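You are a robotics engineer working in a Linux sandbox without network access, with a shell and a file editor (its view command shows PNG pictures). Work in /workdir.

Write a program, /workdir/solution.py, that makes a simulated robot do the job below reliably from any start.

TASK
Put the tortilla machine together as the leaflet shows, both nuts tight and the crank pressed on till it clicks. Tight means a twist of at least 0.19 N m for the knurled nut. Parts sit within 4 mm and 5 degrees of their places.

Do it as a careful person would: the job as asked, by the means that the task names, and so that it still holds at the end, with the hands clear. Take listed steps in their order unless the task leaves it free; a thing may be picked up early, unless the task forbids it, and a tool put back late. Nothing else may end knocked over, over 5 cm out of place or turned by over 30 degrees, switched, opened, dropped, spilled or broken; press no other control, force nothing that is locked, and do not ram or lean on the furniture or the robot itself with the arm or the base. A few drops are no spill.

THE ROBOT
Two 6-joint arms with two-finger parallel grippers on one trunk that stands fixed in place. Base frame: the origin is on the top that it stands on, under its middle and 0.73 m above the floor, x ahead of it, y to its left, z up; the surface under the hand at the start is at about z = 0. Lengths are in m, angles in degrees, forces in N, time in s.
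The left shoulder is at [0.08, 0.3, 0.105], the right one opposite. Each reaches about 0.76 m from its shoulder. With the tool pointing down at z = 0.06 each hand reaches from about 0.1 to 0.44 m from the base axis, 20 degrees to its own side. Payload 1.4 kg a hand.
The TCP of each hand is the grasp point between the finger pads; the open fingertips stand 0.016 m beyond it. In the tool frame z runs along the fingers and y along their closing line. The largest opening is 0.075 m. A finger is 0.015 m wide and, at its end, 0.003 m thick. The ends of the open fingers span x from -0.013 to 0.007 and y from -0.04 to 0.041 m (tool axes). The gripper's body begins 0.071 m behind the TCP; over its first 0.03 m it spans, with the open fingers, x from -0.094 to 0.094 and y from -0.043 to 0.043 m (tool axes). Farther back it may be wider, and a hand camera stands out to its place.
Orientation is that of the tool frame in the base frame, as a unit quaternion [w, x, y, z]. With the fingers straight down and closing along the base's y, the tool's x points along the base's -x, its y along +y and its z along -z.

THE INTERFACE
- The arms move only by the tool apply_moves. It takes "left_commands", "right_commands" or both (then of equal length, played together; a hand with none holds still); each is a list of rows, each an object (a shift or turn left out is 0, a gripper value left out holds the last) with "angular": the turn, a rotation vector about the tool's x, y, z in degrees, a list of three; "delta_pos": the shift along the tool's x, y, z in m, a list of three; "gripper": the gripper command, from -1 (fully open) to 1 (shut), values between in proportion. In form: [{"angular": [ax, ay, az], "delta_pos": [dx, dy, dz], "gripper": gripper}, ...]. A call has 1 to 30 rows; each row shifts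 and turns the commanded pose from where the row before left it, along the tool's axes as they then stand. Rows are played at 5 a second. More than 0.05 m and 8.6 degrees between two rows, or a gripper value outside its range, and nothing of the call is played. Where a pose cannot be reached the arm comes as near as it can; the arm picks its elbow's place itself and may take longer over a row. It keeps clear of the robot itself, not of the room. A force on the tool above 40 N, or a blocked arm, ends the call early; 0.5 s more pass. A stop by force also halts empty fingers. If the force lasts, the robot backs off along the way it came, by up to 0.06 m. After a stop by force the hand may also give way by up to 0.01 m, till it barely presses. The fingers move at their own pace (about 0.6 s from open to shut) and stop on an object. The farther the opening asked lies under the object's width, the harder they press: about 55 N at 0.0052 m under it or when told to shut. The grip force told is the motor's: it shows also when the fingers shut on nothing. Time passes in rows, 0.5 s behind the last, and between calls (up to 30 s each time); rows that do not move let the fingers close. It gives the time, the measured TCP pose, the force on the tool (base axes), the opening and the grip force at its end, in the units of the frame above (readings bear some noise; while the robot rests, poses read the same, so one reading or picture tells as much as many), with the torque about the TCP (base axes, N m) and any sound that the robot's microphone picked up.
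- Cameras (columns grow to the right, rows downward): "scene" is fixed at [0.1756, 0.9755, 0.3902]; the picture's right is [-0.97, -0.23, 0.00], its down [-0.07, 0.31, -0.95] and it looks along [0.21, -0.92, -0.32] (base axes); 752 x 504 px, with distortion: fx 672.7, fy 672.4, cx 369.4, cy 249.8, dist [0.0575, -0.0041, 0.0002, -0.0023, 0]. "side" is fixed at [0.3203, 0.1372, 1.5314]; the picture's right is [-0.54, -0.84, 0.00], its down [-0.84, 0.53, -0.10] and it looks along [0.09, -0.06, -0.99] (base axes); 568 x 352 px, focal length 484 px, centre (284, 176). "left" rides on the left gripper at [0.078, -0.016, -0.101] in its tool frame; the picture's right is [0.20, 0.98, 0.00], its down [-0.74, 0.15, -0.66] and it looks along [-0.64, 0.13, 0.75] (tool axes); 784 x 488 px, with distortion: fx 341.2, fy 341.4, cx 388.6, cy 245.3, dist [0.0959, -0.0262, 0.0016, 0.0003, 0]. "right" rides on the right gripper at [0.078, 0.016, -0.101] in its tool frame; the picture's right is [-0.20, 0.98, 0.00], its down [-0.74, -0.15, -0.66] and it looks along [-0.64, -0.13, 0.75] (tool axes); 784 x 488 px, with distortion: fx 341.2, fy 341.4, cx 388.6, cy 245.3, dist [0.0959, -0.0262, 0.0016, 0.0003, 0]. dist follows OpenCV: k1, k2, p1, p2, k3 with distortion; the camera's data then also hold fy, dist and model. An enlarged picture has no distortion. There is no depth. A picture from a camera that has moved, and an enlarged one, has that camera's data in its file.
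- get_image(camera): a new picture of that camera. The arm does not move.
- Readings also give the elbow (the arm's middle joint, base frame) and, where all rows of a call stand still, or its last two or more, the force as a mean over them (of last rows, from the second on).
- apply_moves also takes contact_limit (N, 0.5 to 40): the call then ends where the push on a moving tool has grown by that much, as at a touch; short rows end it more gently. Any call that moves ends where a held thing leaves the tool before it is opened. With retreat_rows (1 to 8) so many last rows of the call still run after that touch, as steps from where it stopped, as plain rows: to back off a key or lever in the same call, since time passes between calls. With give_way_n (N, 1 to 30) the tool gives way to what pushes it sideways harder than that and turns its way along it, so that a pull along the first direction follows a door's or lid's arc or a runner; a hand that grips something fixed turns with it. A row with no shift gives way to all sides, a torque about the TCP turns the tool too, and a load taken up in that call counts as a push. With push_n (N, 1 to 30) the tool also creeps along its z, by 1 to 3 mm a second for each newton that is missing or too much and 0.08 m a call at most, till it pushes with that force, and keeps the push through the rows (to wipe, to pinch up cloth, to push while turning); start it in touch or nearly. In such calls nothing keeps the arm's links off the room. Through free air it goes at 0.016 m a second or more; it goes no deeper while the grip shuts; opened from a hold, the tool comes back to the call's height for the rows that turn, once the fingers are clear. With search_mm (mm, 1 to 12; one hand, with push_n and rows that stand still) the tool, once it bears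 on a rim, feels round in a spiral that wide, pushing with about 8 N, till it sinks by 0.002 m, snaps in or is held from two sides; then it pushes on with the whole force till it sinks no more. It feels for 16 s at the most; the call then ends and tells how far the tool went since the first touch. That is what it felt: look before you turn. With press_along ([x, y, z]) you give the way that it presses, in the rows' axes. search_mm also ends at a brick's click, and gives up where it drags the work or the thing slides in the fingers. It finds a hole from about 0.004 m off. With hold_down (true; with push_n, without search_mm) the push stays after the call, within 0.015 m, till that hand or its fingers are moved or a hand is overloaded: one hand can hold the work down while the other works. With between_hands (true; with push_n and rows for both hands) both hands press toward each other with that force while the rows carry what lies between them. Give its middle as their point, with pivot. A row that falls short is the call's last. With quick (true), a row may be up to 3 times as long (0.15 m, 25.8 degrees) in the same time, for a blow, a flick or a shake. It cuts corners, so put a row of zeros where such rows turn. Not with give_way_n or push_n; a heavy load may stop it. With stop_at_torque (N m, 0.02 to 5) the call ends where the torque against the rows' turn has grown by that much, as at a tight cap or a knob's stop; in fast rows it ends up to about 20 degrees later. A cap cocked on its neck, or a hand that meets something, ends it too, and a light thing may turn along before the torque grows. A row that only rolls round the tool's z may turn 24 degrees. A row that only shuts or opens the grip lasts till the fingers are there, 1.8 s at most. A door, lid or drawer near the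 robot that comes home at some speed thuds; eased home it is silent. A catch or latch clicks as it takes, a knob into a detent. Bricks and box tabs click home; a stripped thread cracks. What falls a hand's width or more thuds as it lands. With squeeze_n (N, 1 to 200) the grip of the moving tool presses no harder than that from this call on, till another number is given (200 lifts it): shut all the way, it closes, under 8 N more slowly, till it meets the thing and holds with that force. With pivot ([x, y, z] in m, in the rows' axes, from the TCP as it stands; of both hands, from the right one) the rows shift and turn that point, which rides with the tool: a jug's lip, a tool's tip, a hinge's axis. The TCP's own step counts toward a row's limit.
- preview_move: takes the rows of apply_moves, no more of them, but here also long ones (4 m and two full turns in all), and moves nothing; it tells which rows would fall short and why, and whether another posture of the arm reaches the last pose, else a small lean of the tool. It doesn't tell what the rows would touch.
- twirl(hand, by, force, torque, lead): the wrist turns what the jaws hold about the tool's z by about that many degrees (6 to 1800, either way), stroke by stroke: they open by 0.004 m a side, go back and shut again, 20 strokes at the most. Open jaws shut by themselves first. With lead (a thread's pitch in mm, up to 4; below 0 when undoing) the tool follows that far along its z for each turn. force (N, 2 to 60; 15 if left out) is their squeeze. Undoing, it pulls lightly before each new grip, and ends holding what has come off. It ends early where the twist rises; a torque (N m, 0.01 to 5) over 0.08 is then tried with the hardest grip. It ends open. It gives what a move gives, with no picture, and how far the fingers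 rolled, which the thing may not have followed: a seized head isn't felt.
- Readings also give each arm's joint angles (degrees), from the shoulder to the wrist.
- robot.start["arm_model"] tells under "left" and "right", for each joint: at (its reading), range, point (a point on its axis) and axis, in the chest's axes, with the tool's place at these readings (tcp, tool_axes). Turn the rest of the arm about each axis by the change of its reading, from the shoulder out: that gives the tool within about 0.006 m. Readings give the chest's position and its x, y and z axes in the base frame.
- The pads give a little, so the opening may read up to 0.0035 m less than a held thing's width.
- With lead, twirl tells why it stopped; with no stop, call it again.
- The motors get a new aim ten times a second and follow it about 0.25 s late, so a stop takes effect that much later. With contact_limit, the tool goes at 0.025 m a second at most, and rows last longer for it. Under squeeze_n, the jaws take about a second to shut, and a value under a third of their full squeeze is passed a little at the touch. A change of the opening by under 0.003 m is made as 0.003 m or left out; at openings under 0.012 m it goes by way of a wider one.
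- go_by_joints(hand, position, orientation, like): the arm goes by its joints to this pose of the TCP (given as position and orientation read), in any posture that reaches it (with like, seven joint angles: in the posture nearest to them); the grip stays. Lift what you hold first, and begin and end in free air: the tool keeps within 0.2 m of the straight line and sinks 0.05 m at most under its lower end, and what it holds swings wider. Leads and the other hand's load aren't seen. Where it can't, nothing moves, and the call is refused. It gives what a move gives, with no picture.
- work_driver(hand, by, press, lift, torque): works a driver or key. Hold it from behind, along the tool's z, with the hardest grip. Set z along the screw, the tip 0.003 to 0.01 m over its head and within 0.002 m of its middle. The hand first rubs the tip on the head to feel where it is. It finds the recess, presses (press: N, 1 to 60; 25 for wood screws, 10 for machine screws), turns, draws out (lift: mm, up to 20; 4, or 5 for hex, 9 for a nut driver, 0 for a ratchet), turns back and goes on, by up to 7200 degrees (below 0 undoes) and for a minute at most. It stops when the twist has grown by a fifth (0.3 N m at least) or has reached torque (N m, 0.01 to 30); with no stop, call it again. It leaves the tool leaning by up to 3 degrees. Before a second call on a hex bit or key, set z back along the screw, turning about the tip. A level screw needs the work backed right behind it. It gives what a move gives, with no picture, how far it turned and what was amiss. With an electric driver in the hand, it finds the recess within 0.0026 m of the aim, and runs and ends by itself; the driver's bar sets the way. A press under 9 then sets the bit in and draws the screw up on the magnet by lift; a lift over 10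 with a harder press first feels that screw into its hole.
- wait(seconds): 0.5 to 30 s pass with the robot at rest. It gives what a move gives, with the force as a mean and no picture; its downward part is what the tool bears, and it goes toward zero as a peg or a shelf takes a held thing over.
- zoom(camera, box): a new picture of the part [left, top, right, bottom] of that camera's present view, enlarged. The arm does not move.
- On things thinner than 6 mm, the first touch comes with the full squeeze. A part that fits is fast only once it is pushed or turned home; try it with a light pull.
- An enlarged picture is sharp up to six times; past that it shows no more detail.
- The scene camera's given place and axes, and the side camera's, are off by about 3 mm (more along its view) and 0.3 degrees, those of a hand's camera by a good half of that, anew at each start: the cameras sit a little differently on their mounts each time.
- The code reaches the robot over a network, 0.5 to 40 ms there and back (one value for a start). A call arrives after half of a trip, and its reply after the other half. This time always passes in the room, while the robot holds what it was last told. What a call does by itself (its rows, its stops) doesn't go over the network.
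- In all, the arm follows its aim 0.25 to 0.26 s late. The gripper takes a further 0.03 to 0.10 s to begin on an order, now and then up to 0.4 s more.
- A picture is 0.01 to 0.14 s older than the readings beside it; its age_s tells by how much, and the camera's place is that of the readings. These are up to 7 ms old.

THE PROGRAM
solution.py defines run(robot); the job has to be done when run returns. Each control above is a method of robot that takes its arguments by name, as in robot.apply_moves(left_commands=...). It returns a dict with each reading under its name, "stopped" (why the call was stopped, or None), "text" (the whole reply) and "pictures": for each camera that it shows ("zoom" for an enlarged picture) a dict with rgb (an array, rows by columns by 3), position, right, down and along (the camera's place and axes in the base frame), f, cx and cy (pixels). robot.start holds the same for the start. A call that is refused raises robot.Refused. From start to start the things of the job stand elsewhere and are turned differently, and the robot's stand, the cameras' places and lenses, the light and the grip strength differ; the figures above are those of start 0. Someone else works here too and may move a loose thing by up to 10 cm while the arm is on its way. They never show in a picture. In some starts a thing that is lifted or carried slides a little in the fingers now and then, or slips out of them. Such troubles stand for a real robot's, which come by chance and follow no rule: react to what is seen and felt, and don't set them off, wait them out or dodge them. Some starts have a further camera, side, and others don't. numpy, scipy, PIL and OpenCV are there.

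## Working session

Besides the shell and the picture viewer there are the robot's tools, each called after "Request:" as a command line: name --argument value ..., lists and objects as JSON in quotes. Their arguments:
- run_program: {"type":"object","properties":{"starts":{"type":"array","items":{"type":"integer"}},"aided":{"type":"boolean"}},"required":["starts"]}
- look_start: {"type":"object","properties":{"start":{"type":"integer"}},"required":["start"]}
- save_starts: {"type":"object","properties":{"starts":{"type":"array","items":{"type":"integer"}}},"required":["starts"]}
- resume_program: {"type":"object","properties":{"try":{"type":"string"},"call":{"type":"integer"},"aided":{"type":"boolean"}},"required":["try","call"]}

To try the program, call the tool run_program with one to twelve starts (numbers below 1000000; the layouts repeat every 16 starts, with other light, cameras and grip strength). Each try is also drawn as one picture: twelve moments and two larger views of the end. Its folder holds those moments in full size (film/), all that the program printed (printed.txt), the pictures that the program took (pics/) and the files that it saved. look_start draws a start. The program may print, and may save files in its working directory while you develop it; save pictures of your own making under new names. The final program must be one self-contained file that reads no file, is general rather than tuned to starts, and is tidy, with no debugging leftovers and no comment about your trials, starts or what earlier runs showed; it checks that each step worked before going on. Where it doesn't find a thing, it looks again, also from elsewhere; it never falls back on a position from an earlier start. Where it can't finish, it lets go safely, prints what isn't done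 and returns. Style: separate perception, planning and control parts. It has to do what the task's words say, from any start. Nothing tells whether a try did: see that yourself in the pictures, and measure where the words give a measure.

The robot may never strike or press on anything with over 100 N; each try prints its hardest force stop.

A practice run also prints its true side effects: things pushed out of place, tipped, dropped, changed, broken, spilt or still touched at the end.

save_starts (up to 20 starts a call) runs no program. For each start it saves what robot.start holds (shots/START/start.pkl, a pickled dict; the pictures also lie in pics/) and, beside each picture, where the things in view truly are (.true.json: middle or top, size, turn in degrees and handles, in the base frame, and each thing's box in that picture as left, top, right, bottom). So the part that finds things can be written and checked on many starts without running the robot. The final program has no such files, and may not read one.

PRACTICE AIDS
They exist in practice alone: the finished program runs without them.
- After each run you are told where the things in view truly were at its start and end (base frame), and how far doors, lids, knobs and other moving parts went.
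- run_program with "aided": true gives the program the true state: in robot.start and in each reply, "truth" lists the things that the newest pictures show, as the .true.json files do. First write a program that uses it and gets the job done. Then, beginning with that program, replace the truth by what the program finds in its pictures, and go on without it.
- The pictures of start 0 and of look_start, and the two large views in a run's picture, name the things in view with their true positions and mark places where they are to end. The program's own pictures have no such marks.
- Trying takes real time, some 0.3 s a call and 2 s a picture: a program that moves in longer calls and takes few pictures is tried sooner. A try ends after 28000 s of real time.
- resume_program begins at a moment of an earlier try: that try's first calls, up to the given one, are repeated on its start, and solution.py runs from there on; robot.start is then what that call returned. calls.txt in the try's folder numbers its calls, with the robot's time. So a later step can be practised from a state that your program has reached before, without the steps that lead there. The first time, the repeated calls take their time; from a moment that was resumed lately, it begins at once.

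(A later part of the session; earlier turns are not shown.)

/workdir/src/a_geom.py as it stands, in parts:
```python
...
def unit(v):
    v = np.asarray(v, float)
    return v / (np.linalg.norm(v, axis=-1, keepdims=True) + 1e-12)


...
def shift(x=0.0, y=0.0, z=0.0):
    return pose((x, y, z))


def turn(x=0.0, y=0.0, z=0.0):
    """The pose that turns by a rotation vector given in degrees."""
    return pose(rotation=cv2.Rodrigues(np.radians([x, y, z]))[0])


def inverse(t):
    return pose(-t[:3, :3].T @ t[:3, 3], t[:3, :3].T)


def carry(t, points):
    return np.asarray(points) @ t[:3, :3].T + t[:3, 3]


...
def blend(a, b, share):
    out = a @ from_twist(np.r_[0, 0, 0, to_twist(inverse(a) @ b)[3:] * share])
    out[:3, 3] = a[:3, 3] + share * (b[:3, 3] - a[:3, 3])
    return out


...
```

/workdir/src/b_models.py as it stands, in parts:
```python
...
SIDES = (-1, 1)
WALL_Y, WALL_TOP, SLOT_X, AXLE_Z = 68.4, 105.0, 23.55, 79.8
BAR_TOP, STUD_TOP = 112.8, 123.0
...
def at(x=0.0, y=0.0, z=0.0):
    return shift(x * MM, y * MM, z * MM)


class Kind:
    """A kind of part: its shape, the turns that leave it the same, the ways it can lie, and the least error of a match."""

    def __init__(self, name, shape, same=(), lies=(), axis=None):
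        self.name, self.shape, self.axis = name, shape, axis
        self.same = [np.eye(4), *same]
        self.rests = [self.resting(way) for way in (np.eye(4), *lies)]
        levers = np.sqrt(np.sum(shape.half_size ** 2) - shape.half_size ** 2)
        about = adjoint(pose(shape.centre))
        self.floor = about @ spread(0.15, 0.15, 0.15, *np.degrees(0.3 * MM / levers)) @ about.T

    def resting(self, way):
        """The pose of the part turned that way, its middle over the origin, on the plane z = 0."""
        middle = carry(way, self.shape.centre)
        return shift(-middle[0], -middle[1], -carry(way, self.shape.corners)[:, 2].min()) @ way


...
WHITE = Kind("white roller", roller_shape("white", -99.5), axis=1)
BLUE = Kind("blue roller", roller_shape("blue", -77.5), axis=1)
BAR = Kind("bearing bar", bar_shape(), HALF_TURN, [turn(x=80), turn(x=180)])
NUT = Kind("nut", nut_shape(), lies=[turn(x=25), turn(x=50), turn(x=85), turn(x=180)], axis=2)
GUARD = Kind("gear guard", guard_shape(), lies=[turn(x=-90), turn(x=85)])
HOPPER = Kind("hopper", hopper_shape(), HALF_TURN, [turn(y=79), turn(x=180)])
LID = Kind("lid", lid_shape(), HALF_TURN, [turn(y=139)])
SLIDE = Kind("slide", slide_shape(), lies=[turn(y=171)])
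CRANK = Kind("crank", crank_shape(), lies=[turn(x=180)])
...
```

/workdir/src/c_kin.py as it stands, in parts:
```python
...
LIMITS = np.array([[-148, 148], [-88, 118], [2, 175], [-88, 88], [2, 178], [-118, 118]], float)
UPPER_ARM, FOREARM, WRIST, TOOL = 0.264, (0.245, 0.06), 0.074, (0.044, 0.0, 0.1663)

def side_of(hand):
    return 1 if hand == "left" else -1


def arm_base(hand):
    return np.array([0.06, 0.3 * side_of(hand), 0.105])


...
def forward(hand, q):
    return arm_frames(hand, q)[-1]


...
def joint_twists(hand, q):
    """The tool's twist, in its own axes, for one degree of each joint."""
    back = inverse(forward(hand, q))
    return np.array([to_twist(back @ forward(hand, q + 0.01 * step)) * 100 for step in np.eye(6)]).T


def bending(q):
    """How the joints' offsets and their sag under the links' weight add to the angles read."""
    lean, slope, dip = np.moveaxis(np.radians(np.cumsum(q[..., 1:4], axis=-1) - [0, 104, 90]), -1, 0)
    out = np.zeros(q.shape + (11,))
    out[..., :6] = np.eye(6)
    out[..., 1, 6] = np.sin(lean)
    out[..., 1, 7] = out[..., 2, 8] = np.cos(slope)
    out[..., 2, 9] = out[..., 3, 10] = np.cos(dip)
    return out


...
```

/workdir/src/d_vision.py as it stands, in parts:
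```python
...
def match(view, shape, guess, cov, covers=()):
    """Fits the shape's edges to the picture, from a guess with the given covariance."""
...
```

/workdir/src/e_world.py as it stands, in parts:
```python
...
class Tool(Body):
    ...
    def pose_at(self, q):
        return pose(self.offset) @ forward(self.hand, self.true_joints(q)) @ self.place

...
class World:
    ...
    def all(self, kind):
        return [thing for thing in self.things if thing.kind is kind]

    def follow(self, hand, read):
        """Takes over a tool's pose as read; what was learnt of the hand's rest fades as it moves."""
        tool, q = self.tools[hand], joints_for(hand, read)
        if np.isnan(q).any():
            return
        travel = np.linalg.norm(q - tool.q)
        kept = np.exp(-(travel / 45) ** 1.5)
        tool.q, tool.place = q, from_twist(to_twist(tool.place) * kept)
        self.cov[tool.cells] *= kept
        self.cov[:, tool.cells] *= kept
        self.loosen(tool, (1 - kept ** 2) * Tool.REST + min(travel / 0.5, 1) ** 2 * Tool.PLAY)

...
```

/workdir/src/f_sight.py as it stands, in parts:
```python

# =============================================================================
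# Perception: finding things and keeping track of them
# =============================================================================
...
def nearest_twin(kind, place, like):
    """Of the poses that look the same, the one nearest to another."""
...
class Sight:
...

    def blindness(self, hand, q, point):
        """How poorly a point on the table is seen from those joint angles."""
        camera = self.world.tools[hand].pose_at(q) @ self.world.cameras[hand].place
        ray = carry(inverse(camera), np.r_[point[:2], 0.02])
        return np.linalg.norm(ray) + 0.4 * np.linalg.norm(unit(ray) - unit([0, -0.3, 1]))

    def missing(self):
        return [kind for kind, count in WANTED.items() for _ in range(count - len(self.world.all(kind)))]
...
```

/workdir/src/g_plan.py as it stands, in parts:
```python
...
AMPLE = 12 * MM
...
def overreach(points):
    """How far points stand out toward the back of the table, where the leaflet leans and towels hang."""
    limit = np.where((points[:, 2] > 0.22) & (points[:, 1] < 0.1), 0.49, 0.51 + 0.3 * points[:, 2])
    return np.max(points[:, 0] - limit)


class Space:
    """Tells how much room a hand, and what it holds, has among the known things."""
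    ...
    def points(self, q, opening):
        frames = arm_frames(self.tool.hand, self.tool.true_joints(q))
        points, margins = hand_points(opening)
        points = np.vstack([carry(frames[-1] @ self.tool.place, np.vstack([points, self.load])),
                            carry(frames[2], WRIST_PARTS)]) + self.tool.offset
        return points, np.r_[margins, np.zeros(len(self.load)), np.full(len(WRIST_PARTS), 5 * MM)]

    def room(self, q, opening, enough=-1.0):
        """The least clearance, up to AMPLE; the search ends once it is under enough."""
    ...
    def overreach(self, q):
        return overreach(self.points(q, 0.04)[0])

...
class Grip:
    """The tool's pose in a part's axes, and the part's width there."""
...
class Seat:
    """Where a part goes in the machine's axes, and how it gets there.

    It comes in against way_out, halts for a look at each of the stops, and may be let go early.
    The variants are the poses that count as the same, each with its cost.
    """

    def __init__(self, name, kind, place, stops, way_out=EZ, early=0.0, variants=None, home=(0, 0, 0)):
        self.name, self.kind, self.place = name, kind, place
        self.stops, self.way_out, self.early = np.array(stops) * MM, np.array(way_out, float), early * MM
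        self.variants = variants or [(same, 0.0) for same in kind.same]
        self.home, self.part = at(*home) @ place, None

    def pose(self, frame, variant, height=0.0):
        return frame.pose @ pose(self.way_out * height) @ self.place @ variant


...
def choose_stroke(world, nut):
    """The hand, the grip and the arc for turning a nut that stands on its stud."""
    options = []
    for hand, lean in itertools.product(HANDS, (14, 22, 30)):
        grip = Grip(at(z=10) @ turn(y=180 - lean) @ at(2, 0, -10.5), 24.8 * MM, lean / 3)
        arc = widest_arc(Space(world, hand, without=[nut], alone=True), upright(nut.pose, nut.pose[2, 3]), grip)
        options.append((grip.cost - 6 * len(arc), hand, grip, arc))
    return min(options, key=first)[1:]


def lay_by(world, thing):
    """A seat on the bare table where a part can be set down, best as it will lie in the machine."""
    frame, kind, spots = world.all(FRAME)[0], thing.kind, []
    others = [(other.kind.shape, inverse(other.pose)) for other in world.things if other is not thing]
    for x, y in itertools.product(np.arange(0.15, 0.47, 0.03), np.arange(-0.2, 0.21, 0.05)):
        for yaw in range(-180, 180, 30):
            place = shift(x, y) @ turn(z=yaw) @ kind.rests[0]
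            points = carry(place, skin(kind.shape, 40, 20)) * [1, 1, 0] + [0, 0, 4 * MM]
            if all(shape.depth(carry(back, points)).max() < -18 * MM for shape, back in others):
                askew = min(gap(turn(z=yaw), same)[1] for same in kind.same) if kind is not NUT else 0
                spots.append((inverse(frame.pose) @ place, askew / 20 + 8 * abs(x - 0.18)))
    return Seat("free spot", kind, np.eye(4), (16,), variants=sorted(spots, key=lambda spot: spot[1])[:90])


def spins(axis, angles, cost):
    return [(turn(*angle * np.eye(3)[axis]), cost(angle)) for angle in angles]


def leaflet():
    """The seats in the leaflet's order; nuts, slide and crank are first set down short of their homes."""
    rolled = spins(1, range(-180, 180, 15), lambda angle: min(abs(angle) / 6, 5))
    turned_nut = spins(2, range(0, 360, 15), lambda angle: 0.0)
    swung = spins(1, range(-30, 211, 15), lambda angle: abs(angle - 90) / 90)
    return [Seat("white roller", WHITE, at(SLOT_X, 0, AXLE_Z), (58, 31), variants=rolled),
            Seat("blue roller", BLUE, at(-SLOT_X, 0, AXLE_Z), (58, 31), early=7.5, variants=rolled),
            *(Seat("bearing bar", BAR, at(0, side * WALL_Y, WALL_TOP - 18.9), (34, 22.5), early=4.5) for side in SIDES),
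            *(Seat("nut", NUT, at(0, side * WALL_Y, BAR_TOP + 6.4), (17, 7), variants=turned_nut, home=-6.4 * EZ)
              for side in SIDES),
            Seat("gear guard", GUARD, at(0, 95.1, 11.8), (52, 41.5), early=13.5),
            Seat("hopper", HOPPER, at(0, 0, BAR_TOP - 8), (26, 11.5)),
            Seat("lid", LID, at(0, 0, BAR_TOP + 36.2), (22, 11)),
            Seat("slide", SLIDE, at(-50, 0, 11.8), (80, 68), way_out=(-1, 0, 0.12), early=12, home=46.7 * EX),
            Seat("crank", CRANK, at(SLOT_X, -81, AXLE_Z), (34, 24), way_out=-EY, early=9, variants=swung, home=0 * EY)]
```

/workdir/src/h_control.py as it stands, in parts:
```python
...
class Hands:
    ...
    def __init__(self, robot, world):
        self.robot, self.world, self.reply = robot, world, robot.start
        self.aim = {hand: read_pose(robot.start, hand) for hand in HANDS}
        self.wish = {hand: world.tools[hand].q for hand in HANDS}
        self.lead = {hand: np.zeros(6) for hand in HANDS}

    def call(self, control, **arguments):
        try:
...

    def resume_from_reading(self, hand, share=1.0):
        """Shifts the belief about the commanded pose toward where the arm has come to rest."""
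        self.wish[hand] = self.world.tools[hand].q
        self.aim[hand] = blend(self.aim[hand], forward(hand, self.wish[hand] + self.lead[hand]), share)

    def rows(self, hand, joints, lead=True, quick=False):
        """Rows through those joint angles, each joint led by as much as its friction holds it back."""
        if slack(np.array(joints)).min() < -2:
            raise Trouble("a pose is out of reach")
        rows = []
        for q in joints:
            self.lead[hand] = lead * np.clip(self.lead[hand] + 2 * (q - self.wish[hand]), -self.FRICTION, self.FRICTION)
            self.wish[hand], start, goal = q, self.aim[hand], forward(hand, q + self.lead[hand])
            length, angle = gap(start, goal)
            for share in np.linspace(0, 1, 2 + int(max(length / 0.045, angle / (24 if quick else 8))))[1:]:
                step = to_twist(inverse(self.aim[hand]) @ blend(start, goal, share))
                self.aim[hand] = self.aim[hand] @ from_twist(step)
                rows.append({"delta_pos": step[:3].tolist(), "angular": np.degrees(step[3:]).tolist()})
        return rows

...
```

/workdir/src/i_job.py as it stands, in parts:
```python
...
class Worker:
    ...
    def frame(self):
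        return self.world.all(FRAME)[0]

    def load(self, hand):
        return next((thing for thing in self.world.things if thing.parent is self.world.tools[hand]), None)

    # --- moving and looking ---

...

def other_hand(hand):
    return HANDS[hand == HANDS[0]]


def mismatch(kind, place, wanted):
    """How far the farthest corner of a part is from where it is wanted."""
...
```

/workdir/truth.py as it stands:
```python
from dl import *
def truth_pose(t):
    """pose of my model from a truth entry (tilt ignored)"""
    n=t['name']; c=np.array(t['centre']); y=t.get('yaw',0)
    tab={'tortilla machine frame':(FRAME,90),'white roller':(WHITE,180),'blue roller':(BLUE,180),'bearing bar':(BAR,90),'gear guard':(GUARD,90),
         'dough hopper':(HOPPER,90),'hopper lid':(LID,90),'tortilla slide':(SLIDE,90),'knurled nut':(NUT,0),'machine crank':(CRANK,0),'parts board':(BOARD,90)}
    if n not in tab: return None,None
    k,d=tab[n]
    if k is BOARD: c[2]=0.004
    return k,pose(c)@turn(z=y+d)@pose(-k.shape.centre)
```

```bash
cd /workdir && cat t14.py && cat > t19.py <<'E'
from devtools import *
import sys
src=open('t14.py').read()
E
timeout 500 python t14.py 0 1 2 3 4 5 6 7 8 9 10 11 12 13 14 15 crank 2>&1 | cut -c1-220
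```

```text
from devtools import *
def truth_world(s):
    st=pickle.load(open(f'shots/{s}/start.pkl','rb')); w=World(st)
    for t in truth_list(s):
        k,T=truth_pose(t)
        if k is None: continue
        if k is BAR and t.get('tilt',0)>3: T=shift(z=0.004)@T
        if k is NUT and t.get('tilt',0)>3: T=pose(t['centre'])@turn(x=57)@pose(-k.shape.centre)
        th=w.add(k,T,World.FLOOR)
        if k in STANDS: w.add(STANDS[k],T,World.FLOOR)
    for h in HANDS: w.tools[h].q=np.array([-30,-8,92,83,90,0.])
    return w
def report(w,th,seat,g,t0,paths=False):
    frame=w.all(FRAME)[0]; t1=time.time()
    tool=w.tools[g.hand]; P=th.pose@g.grip.place; Q=seat.pose(frame,g.variant)@g.grip.place; sp=Space(w,g.hand,without=[th])
    qa,qb=tool.joints_at(P),tool.joints_at(Q)
    info='room %.1f %.1f over %.0f'%(sp.room(qa,g.grip.width+.014)*1e3,sp.room(tool.joints_at(pose(seat.way_out*g.release)@Q),g.grip.width+.004)*1e3,sp.overreach(qa)*1e3)
    n=''
    if paths:
        L=taking_poses(tool,th.pose,g.grip.place[None])[0,3]
        th.parent,th.place=tool,inverse(g.grip.place)
        try: n=len(Space(w,g.hand,th).path(tool.joints_at(L),tool.joints_at(pose(seat.way_out*seat.stops[0])@Q),g.grip.width))
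        except Trouble: n='NOPATH'
    th.parent,th.place=None,seat.pose(frame,g.variant,g.release if seat.kind in (SLIDE,CRANK) else 0)
    print('  %-12s %s c%.1f rel%.1f w%.0f at'%(seat.name,g.hand[0],g.cost,g.release*1e3,g.grip.width*1e3),(g.grip.place[:3,3]*1e3).round().astype(int),'z',P[:3,2].round(1),Q[:3,2].round(1),'sl %d %d'%(slack(qa),slack(qb)),info,n,'%.0fs'%(t1-t0))
if __name__=='__main__':
  only=[a for a in sys.argv[1:] if not a.isdigit()]
  for s in [int(a) for a in sys.argv[1:] if a.isdigit()]:
    w=truth_world(s); frame=w.all(FRAME)[0]; used=[]; print('start',s)
    for seat in leaflet():
        t0=time.time(); ths=[t for t in w.all(seat.kind) if t not in used]
        if only and not any(o in seat.name for o in only): ths[0].place=seat.pose(frame,np.eye(4)); used.append(ths[0]); continue
        g,th=min([(choose_grasp(w,t,seat),t) for t in ths],key=lambda e:e[0].cost if e[0] else 99); used.append(th)
        if (g is None or g.cost>8) and seat.kind is not GUARD:
            lb=lay_by(w,th); g1=choose_grasp(w,th,lb)
            if g1: print('   direct',g and round(g.cost,1),'via',(lb.pose(frame,g1.variant)[:2,3]*1e3).round(),round(heading(lb.pose(frame,g1.variant)))); report(w,th,lb,g1,t0); g=choose_grasp(w,th,seat)
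        if g is None: print('  ',seat.name,'NONE'); th.place=seat.pose(frame,np.eye(4)); continue
        report(w,th,seat,g,t0,True)
        if seat.kind in (SLIDE,CRANK):
            t0=time.time()
            if seat.kind is SLIDE: s2=Seat('push',SLIDE,at(-3.3,0,11.8),(30,),way_out=-EX); pk=pokes(SLIDE,(-61.8,0,17),EX)
            else: s2=Seat('press',CRANK,at(SLOT_X,-79,AXLE_Z),(10,),way_out=-EY,variants=[(turn(y=90),0)]); pk=pokes(CRANK,(0,-26,0),EY); th.place=s2.pose(frame,turn(y=90),0.01)
            g=choose_grasp(w,th,s2,pk)
            if g is None: print('   push NONE',len(pk))
            else: report(w,th,s2,g,t0)
start 0
  crank        r c3.0 rel0.0 w20 at [ 52 -46  11] z [ 0.   0.3 -0.9] [-0.2  0.3 -0.9] sl 28 11 room 3.9 12.0 over -97 1 0s
  press        r c2.9 rel0.0 w0 at [  4 -41   0] z [ 0.   0.5 -0.8] [ 0.   0.5 -0.8] sl 40 41 room 12.0 5.0 over -36  0s
start 1
  crank        r c3.0 rel0.0 w20 at [ 52 -46  11] z [-0.1  0.3 -0.9] [-0.2  0.3 -0.9] sl 20 11 room 3.9 12.0 over -28 1 0s
  press        r c2.9 rel0.0 w0 at [  4 -41   0] z [ 0.   0.5 -0.8] [ 0.   0.5 -0.8] sl 40 41 room 12.0 5.0 over -36  0s
start 2
  crank        r c4.1 rel1.5 w20 at [ 52 -49   9] z [-0.   0.3 -0.9] [ 0.   0.3 -0.9] sl 27 21 room 2.6 5.4 over -33 1 0s
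  press        r c2.9 rel0.0 w0 at [  4 -41   0] z [ 0.   0.5 -0.8] [ 0.   0.5 -0.8] sl 44 44 room 12.0 5.0 over -44  0s
start 3
  crank        r c4.1 rel1.5 w20 at [ 52 -49   9] z [-0.   0.3 -0.9] [ 0.   0.3 -0.9] sl 12 24 room 2.6 5.4 over -42 2 0s
  press        r c2.9 rel0.0 w0 at [  4 -41   0] z [ 0.   0.5 -0.8] [ 0.   0.5 -0.8] sl 43 43 room 12.0 5.0 over -40  0s
start 4
  crank        r c2.5 rel0.0 w20 at [ 52 -44  11] z [ 0.   0.2 -1. ] [ 0.   0.2 -1. ] sl 29 13 room 4.4 12.0 over -89 1 0s
  press        r c2.9 rel0.0 w0 at [ -9 -39   0] z [ 0.   0.5 -0.8] [ 0.   0.5 -0.8] sl 21 18 room 12.0 5.1 over -40  0s
start 5
  crank        r c3.0 rel0.0 w20 at [ 52 -46  11] z [ 0.   0.3 -0.9] [-0.2  0.3 -0.9] sl 31 11 room 3.9 12.0 over -83 1 0s
  press        r c2.9 rel0.0 w0 at [  4 -41   0] z [ 0.   0.5 -0.8] [ 0.   0.5 -0.8] sl 40 41 room 12.0 5.0 over -36  0s
start 6
  crank        r c3.5 rel0.0 w20 at [ 52 -42  10] z [ 0. -0. -1.] [ 0. -0. -1.] sl 23 17 room 5.0 12.0 over 21 2 0s
  press        r c2.9 rel0.0 w0 at [ -9 -39   0] z [ 0.   0.5 -0.8] [ 0.   0.5 -0.8] sl 28 30 room 12.0 5.1 over -38  0s
start 7
  crank        r c3.0 rel0.0 w20 at [ 52 -46  11] z [ 0.1  0.3 -0.9] [-0.2  0.3 -0.9] sl 34 11 room 3.9 12.0 over -108 1 0s
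  press        r c2.9 rel0.0 w0 at [  4 -41   0] z [ 0.   0.5 -0.8] [ 0.   0.5 -0.8] sl 40 41 room 12.0 5.0 over -36  0s
start 8
  crank        r c3.0 rel0.0 w20 at [ 52 -46  11] z [ 0.   0.3 -0.9] [-0.2  0.3 -0.9] sl 31 11 room 3.9 12.0 over -81 1 0s
  press        r c2.9 rel0.0 w0 at [  4 -41   0] z [ 0.   0.5 -0.8] [ 0.   0.5 -0.8] sl 40 41 room 12.0 5.0 over -36  0s
start 9
  crank        r c3.0 rel0.0 w20 at [ 52 -46  11] z [ 0.   0.3 -0.9] [-0.2  0.3 -0.9] sl 29 11 room 3.9 12.0 over -81 1 0s
  press        r c2.9 rel0.0 w0 at [  4 -41   0] z [ 0.   0.5 -0.8] [ 0.   0.5 -0.8] sl 40 41 room 12.0 5.0 over -36  0s
start 10
  crank        r c3.0 rel0.0 w20 at [ 52 -46  11] z [ 0.1  0.3 -0.9] [-0.2  0.3 -0.9] sl 33 11 room 3.9 12.0 over -106 1 0s
  press        r c2.9 rel0.0 w0 at [  4 -41   0] z [ 0.   0.5 -0.8] [ 0.   0.5 -0.8] sl 40 41 room 12.0 5.0 over -36  0s
start 11
  crank        r c4.1 rel1.5 w20 at [ 52 -49   9] z [ 0.   0.3 -0.9] [ 0.   0.3 -0.9] sl 30 21 room 2.6 5.4 over -38 2 0s
  press        r c2.9 rel0.0 w0 at [  4 -41   0] z [ 0.   0.5 -0.8] [ 0.   0.5 -0.8] sl 44 44 room 12.0 5.0 over -44  0s
start 12
  crank        r c4.1 rel1.5 w20 at [ 52 -49   9] z [ 0.   0.3 -0.9] [ 0.   0.3 -0.9] sl 26 21 room 2.6 5.4 over -15 2 0s
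  press        r c2.9 rel0.0 w0 at [  4 -41   0] z [ 0.   0.5 -0.8] [ 0.   0.5 -0.8] sl 44 44 room 12.0 5.0 over -44  0s
start 13
  crank        r c3.0 rel0.0 w20 at [ 52 -46  11] z [ 0.   0.3 -0.9] [-0.2  0.3 -0.9] sl 26 11 room 3.9 12.0 over -62 1 0s
  press        r c2.9 rel0.0 w0 at [  4 -41   0] z [ 0.   0.5 -0.8] [ 0.   0.5 -0.8] sl 40 41 room 12.0 5.0 over -36  0s
start 14
  crank        r c2.2 rel0.0 w20 at [ 52 -42  10] z [ 0. -0. -1.] [ 0. -0. -1.] sl 25 17 room 5.0 12.0 over -23 2 0s
  press        r c2.9 rel0.0 w0 at [ -9 -39   0] z [ 0.   0.5 -0.8] [ 0.   0.5 -0.8] sl 28 30 room 12.0 5.1 over -38  0s
start 15
  crank        r c3.1 rel0.0 w20 at [ 52 -46  11] z [-0.   0.3 -0.9] [ 0.   0.3 -0.9] sl 18 17 room 3.9 12.0 over -22 2 0s
  press        r c2.9 rel0.0 w0 at [ -9 -39   0] z [ 0.   0.5 -0.8] [ 0.   0.5 -0.8] sl 21 18 room 12.0 5.1 over -40  0s
```

```bash
cd /workdir && python - <<'E'
import re
def sub(path,old,new,count=1):
    s=open(path).read()
    assert s.count(old)>=1,(path,old[:60])
    open(path,'w').write(s.replace(old,new,count))
# --- models
sub('src/b_models.py','''    """A kind of part: its shape, the turns that leave it the same, the ways it can lie, and the least error of a match."""

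    def __init__(self, name, shape, same=(), lies=(), axis=None):
        self.name, self.shape, self.axis = name, shape, axis''','''    """A kind of part: its shape, the turns that leave it the same, the ways it can lie, and its weight (N)."""

    def __init__(self, name, shape, same=(), lies=(), axis=None, weight=0.0):
        self.name, self.shape, self.axis, self.weight = name, shape, axis, weight''')
s=open('src/b_models.py').read()
for name,w in (('WHITE',3.0),('BLUE',3.0),('BAR',0.6),('NUT',0.4),('GUARD',0.6),('HOPPER',1.8),('LID',0.4),('SLIDE',0.9),('CRANK',0.6)):
    s=re.sub(r'^(%s = Kind\(.*)\)$'%name,r'\1, weight=%.1f)'%w,s,flags=re.M)
open('src/b_models.py','w').write(s)
sub('src/c_kin.py','''UPPER_ARM, FOREARM''','''COMPLIANCE = np.array([0.72, 0.72, 0.72, 5.7, 5.7, 5.7])  # degrees per N m
UPPER_ARM, FOREARM''')
sub('src/c_kin.py','''def arm_base(hand):''','''def other_hand(hand):
    return HANDS[hand == HANDS[0]]


def arm_base(hand):''')
sub('src/c_kin.py','''def bending(q):''','''def yielding(hand, q, point, force):
    """How far (degrees) the joints give way to a force, in the base's axes, on a point in the tool's axes."""
    local = forward(hand, q)[:3, :3].T @ force
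    return COMPLIANCE * np.degrees(np.r_[local, np.cross(point, local)] @ joint_twists(hand, q))


def bending(q):''')
# --- sight
sub('src/f_sight.py','''    def blindness(self, hand, q, point):
        """How poorly a point on the table is seen from those joint angles."""
        camera = self.world.tools[hand].pose_at(q) @ self.world.cameras[hand].place
        ray = carry(inverse(camera), np.r_[point[:2], 0.02])
        return np.linalg.norm(ray) + 0.4 * np.linalg.norm(unit(ray) - unit([0, -0.3, 1]))

''','')
sub('src/e_world.py','''    def follow(self, hand, read):''','''    def load(self, hand):
        return next((thing for thing in self.things if thing.parent is self.tools[hand]), None)

    def follow(self, hand, read):''')
# --- planning
sub('src/g_plan.py','''# =============================================================================
# Planning: grips''','''def blindness(world, hand, q, point):
    """How poorly a point is seen from those joint angles."""
    ray = carry(inverse(world.tools[hand].pose_at(q) @ world.cameras[hand].place), point)
    return np.linalg.norm(ray) + 0.4 * np.linalg.norm(unit(ray) - unit([0, -0.3, 1]))


def choose_lookout(world, hand, point):
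    """Joint angles from which an idle hand sees a point well and keeps to its side of the other arm, or None."""
    side, busy, space = side_of(hand), world.tools[other_hand(hand)], Space(world, hand)
    border = np.max(side * Space(world, busy.hand, world.load(busy.hand)).points(busy.q, busy.opening)[0][:, 1])
    postures = [np.r_[yaw, reach, swing, roll] for yaw, reach, swing, roll in itertools.product(
        range(-20, 61, 10), ((-19, 110, 85), (-8, 92, 83), (8, 81, 84), (-2, 95, 68)), (75, 90, 105), range(-60, 61, 30))]
    for q in sorted(postures, key=lambda q: blindness(world, hand, q, point)):
        if (np.min(side * space.points(q, 0.0)[0][:, 1]) > border + 25 * MM
                and space.overreach(q) < 0 and space.room(q, 0.0, AMPLE) >= AMPLE):
            return q
    return None


# =============================================================================
# Planning: grips''')
sub('src/g_plan.py','''    The variants are the poses that count as the same, each with its cost.
    """

    def __init__(self, name, kind, place, stops, way_out=EZ, early=0.0, variants=None, home=(0, 0, 0)):
        self.name, self.kind, self.place = name, kind, place
        self.stops, self.way_out, self.early = np.array(stops) * MM, np.array(way_out, float), early * MM
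        self.variants = variants or [(same, 0.0) for same in kind.same]
        self.home, self.part = at(*home) @ place, None

    def pose(self, frame, variant, height=0.0):
        return frame.pose @ pose(self.way_out * height) @ self.place @ variant
''','''    The variants are the poses that count as the same, each with its cost. The seat lies where
    the parts in the bearing seats have come to lie; a part is driven on from it to its home.
    """

    def __init__(self, name, kind, place, stops, way_out=EZ, early=0.0, variants=None, home=(0, 0, 0), bearers=(), play=2.0):
        self.name, self.kind, self.place, self.bearers, self.play = name, kind, place, bearers, play * MM
        self.stops, self.way_out, self.early = np.array(stops) * MM, np.array(way_out, float), early * MM
        self.variants = variants or [(same, 0.0) for same in kind.same]
        self.home, self.part = at(*home) @ place, None

    def lie(self):
        """The pose of the part that is in this seat; of those that look the same, the one most like its home."""
        return nearest_twin(self.kind, self.part.place, self.home)

    def offset(self):
        """The level shift and turn by which the bearing parts together lie off their homes."""
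        if not self.bearers or not all(seat.part for seat in self.bearers):
            return np.eye(4)
        homes = np.vstack([carry(seat.home, seat.kind.shape.corners) for seat in self.bearers])[:, :2]
        lies = np.vstack([carry(seat.lie(), seat.kind.shape.corners) for seat in self.bearers])[:, :2]
        moments = (homes - homes.mean(axis=0)).T @ lies
        angle = np.degrees(np.arctan2(moments[0, 1] - moments[1, 0], np.trace(moments)))
        return shift(*lies.mean(axis=0)) @ turn(z=angle) @ shift(*-homes.mean(axis=0))

    def pose(self, frame, variant, height=0.0):
        return frame.pose @ self.offset() @ pose(self.way_out * height) @ self.place @ variant

    def only(self, place, like, way_out):
        """A seat at that place, for the part that is already here, turned the way it is."""
        return Seat(self.name, self.kind, place, (10,), way_out, variants=[(inverse(place) @ like, 0.0)], bearers=self.bearers)
''')
sub('src/g_plan.py','''Grip(at(z=10) @ turn(y=180 - lean)''','''Grip(at(z=11) @ turn(y=180 - lean)''')
sub('src/g_plan.py','''variants=sorted(spots, key=lambda spot: spot[1])[:90])''','''variants=sorted(spots, key=lambda spot: spot[1])[:90], play=10)''')
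s=open('src/g_plan.py').read()
s=s[:s.index('    swung = spins')]+'''    swung = spins(1, range(75, 106, 5), lambda angle: abs(angle - 90) / 10)
    white = Seat("white roller", WHITE, at(SLOT_X, 0, AXLE_Z), (58, 31), variants=rolled)
    blue = Seat("blue roller", BLUE, at(-SLOT_X, 0, AXLE_Z), (58, 31), early=7.5, variants=rolled)
    bars = [Seat("bearing bar", BAR, at(0, side * WALL_Y, WALL_TOP - 18.9), (34, 22.5), early=4.5) for side in SIDES]
    nuts = [Seat("nut", NUT, at(0, side * WALL_Y, BAR_TOP + 6.4), (17, 7), variants=turned_nut, home=-6.4 * EZ)
            for side in SIDES]
    guard = Seat("gear guard", GUARD, at(0, 95.1, 11.8), (52, 41.5), early=13.5)
    hopper = Seat("hopper", HOPPER, at(0, 0, BAR_TOP - 8), (26, 11.5), bearers=bars)
    lid = Seat("lid", LID, at(0, 0, BAR_TOP + 36.2), (22, 11), bearers=[hopper])
    slide = Seat("slide", SLIDE, at(-50, 0, 11.8), (80, 68), way_out=(-1, 0, 0.12), early=12, home=46.7 * EX)
    crank = Seat("crank", CRANK, at(SLOT_X, -87, AXLE_Z), (28, 17), way_out=-EY, early=1.5, variants=swung, home=8 * EY,
                 bearers=[white])
    return [white, blue, *bars, *nuts, guard, hopper, lid, slide, crank]
'''
open('src/g_plan.py','w').write(s)
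# --- hands
sub('src/h_control.py','''        self.lead = {hand: np.zeros(6) for hand in HANDS}
''','''        self.lead = {hand: np.zeros(6) for hand in HANDS}
        self.burden = {hand: (np.zeros(3), np.zeros(3)) for hand in HANDS}
''')
sub('src/h_control.py','''    def resume_from_reading(self, hand, share=1.0):''','''    def bear(self, hand, point=np.zeros(3), force=np.zeros(3)):
        """From the next rows on, the soft joints brace themselves against a force on a point of the tool."""
        self.burden[hand] = point, force

    def command(self, hand):
        """The pose to be commanded so that the arm comes to the joint angles wished."""
        q = self.wish[hand]
        return forward(hand, q + self.lead[hand] - yielding(hand, q, *self.burden[hand]))

    def resume_from_reading(self, hand, share=1.0):''')
sub('src/h_control.py','''blend(self.aim[hand], forward(hand, self.wish[hand] + self.lead[hand]), share)''','''blend(self.aim[hand], self.command(hand), share)''')
sub('src/h_control.py','''            self.wish[hand], start, goal = q, self.aim[hand], forward(hand, q + self.lead[hand])
''','''            self.wish[hand] = q
            start, goal = self.aim[hand], self.command(hand)
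''')
E
sed -n 1,20p src/i_job.py >/dev/null; grep -n "weight" src/b_models.py
```

```text
123:    """A kind of part: its shape, the turns that leave it the same, the ways it can lie, and its weight (N)."""
125:    def __init__(self, name, shape, same=(), lies=(), axis=None, weight=0.0):
126:        self.name, self.shape, self.axis, self.weight = name, shape, axis, weight
144:WHITE = Kind("white roller", roller_shape("white", -99.5), axis=1, weight=3.0)
145:BLUE = Kind("blue roller", roller_shape("blue", -77.5), axis=1, weight=3.0)
146:BAR = Kind("bearing bar", bar_shape(), HALF_TURN, [turn(x=80), turn(x=180)], weight=0.6)
147:NUT = Kind("nut", nut_shape(), lies=[turn(x=25), turn(x=50), turn(x=85), turn(x=180)], axis=2, weight=0.4)
148:GUARD = Kind("gear guard", guard_shape(), lies=[turn(x=-90), turn(x=85)], weight=0.6)
149:HOPPER = Kind("hopper", hopper_shape(), HALF_TURN, [turn(y=79), turn(x=180)], weight=1.8)
150:LID = Kind("lid", lid_shape(), HALF_TURN, [turn(y=139)], weight=0.4)
151:SLIDE = Kind("slide", slide_shape(), lies=[turn(y=171)], weight=0.9)
152:CRANK = Kind("crank", crank_shape(), lies=[turn(x=180)], weight=0.6)
```

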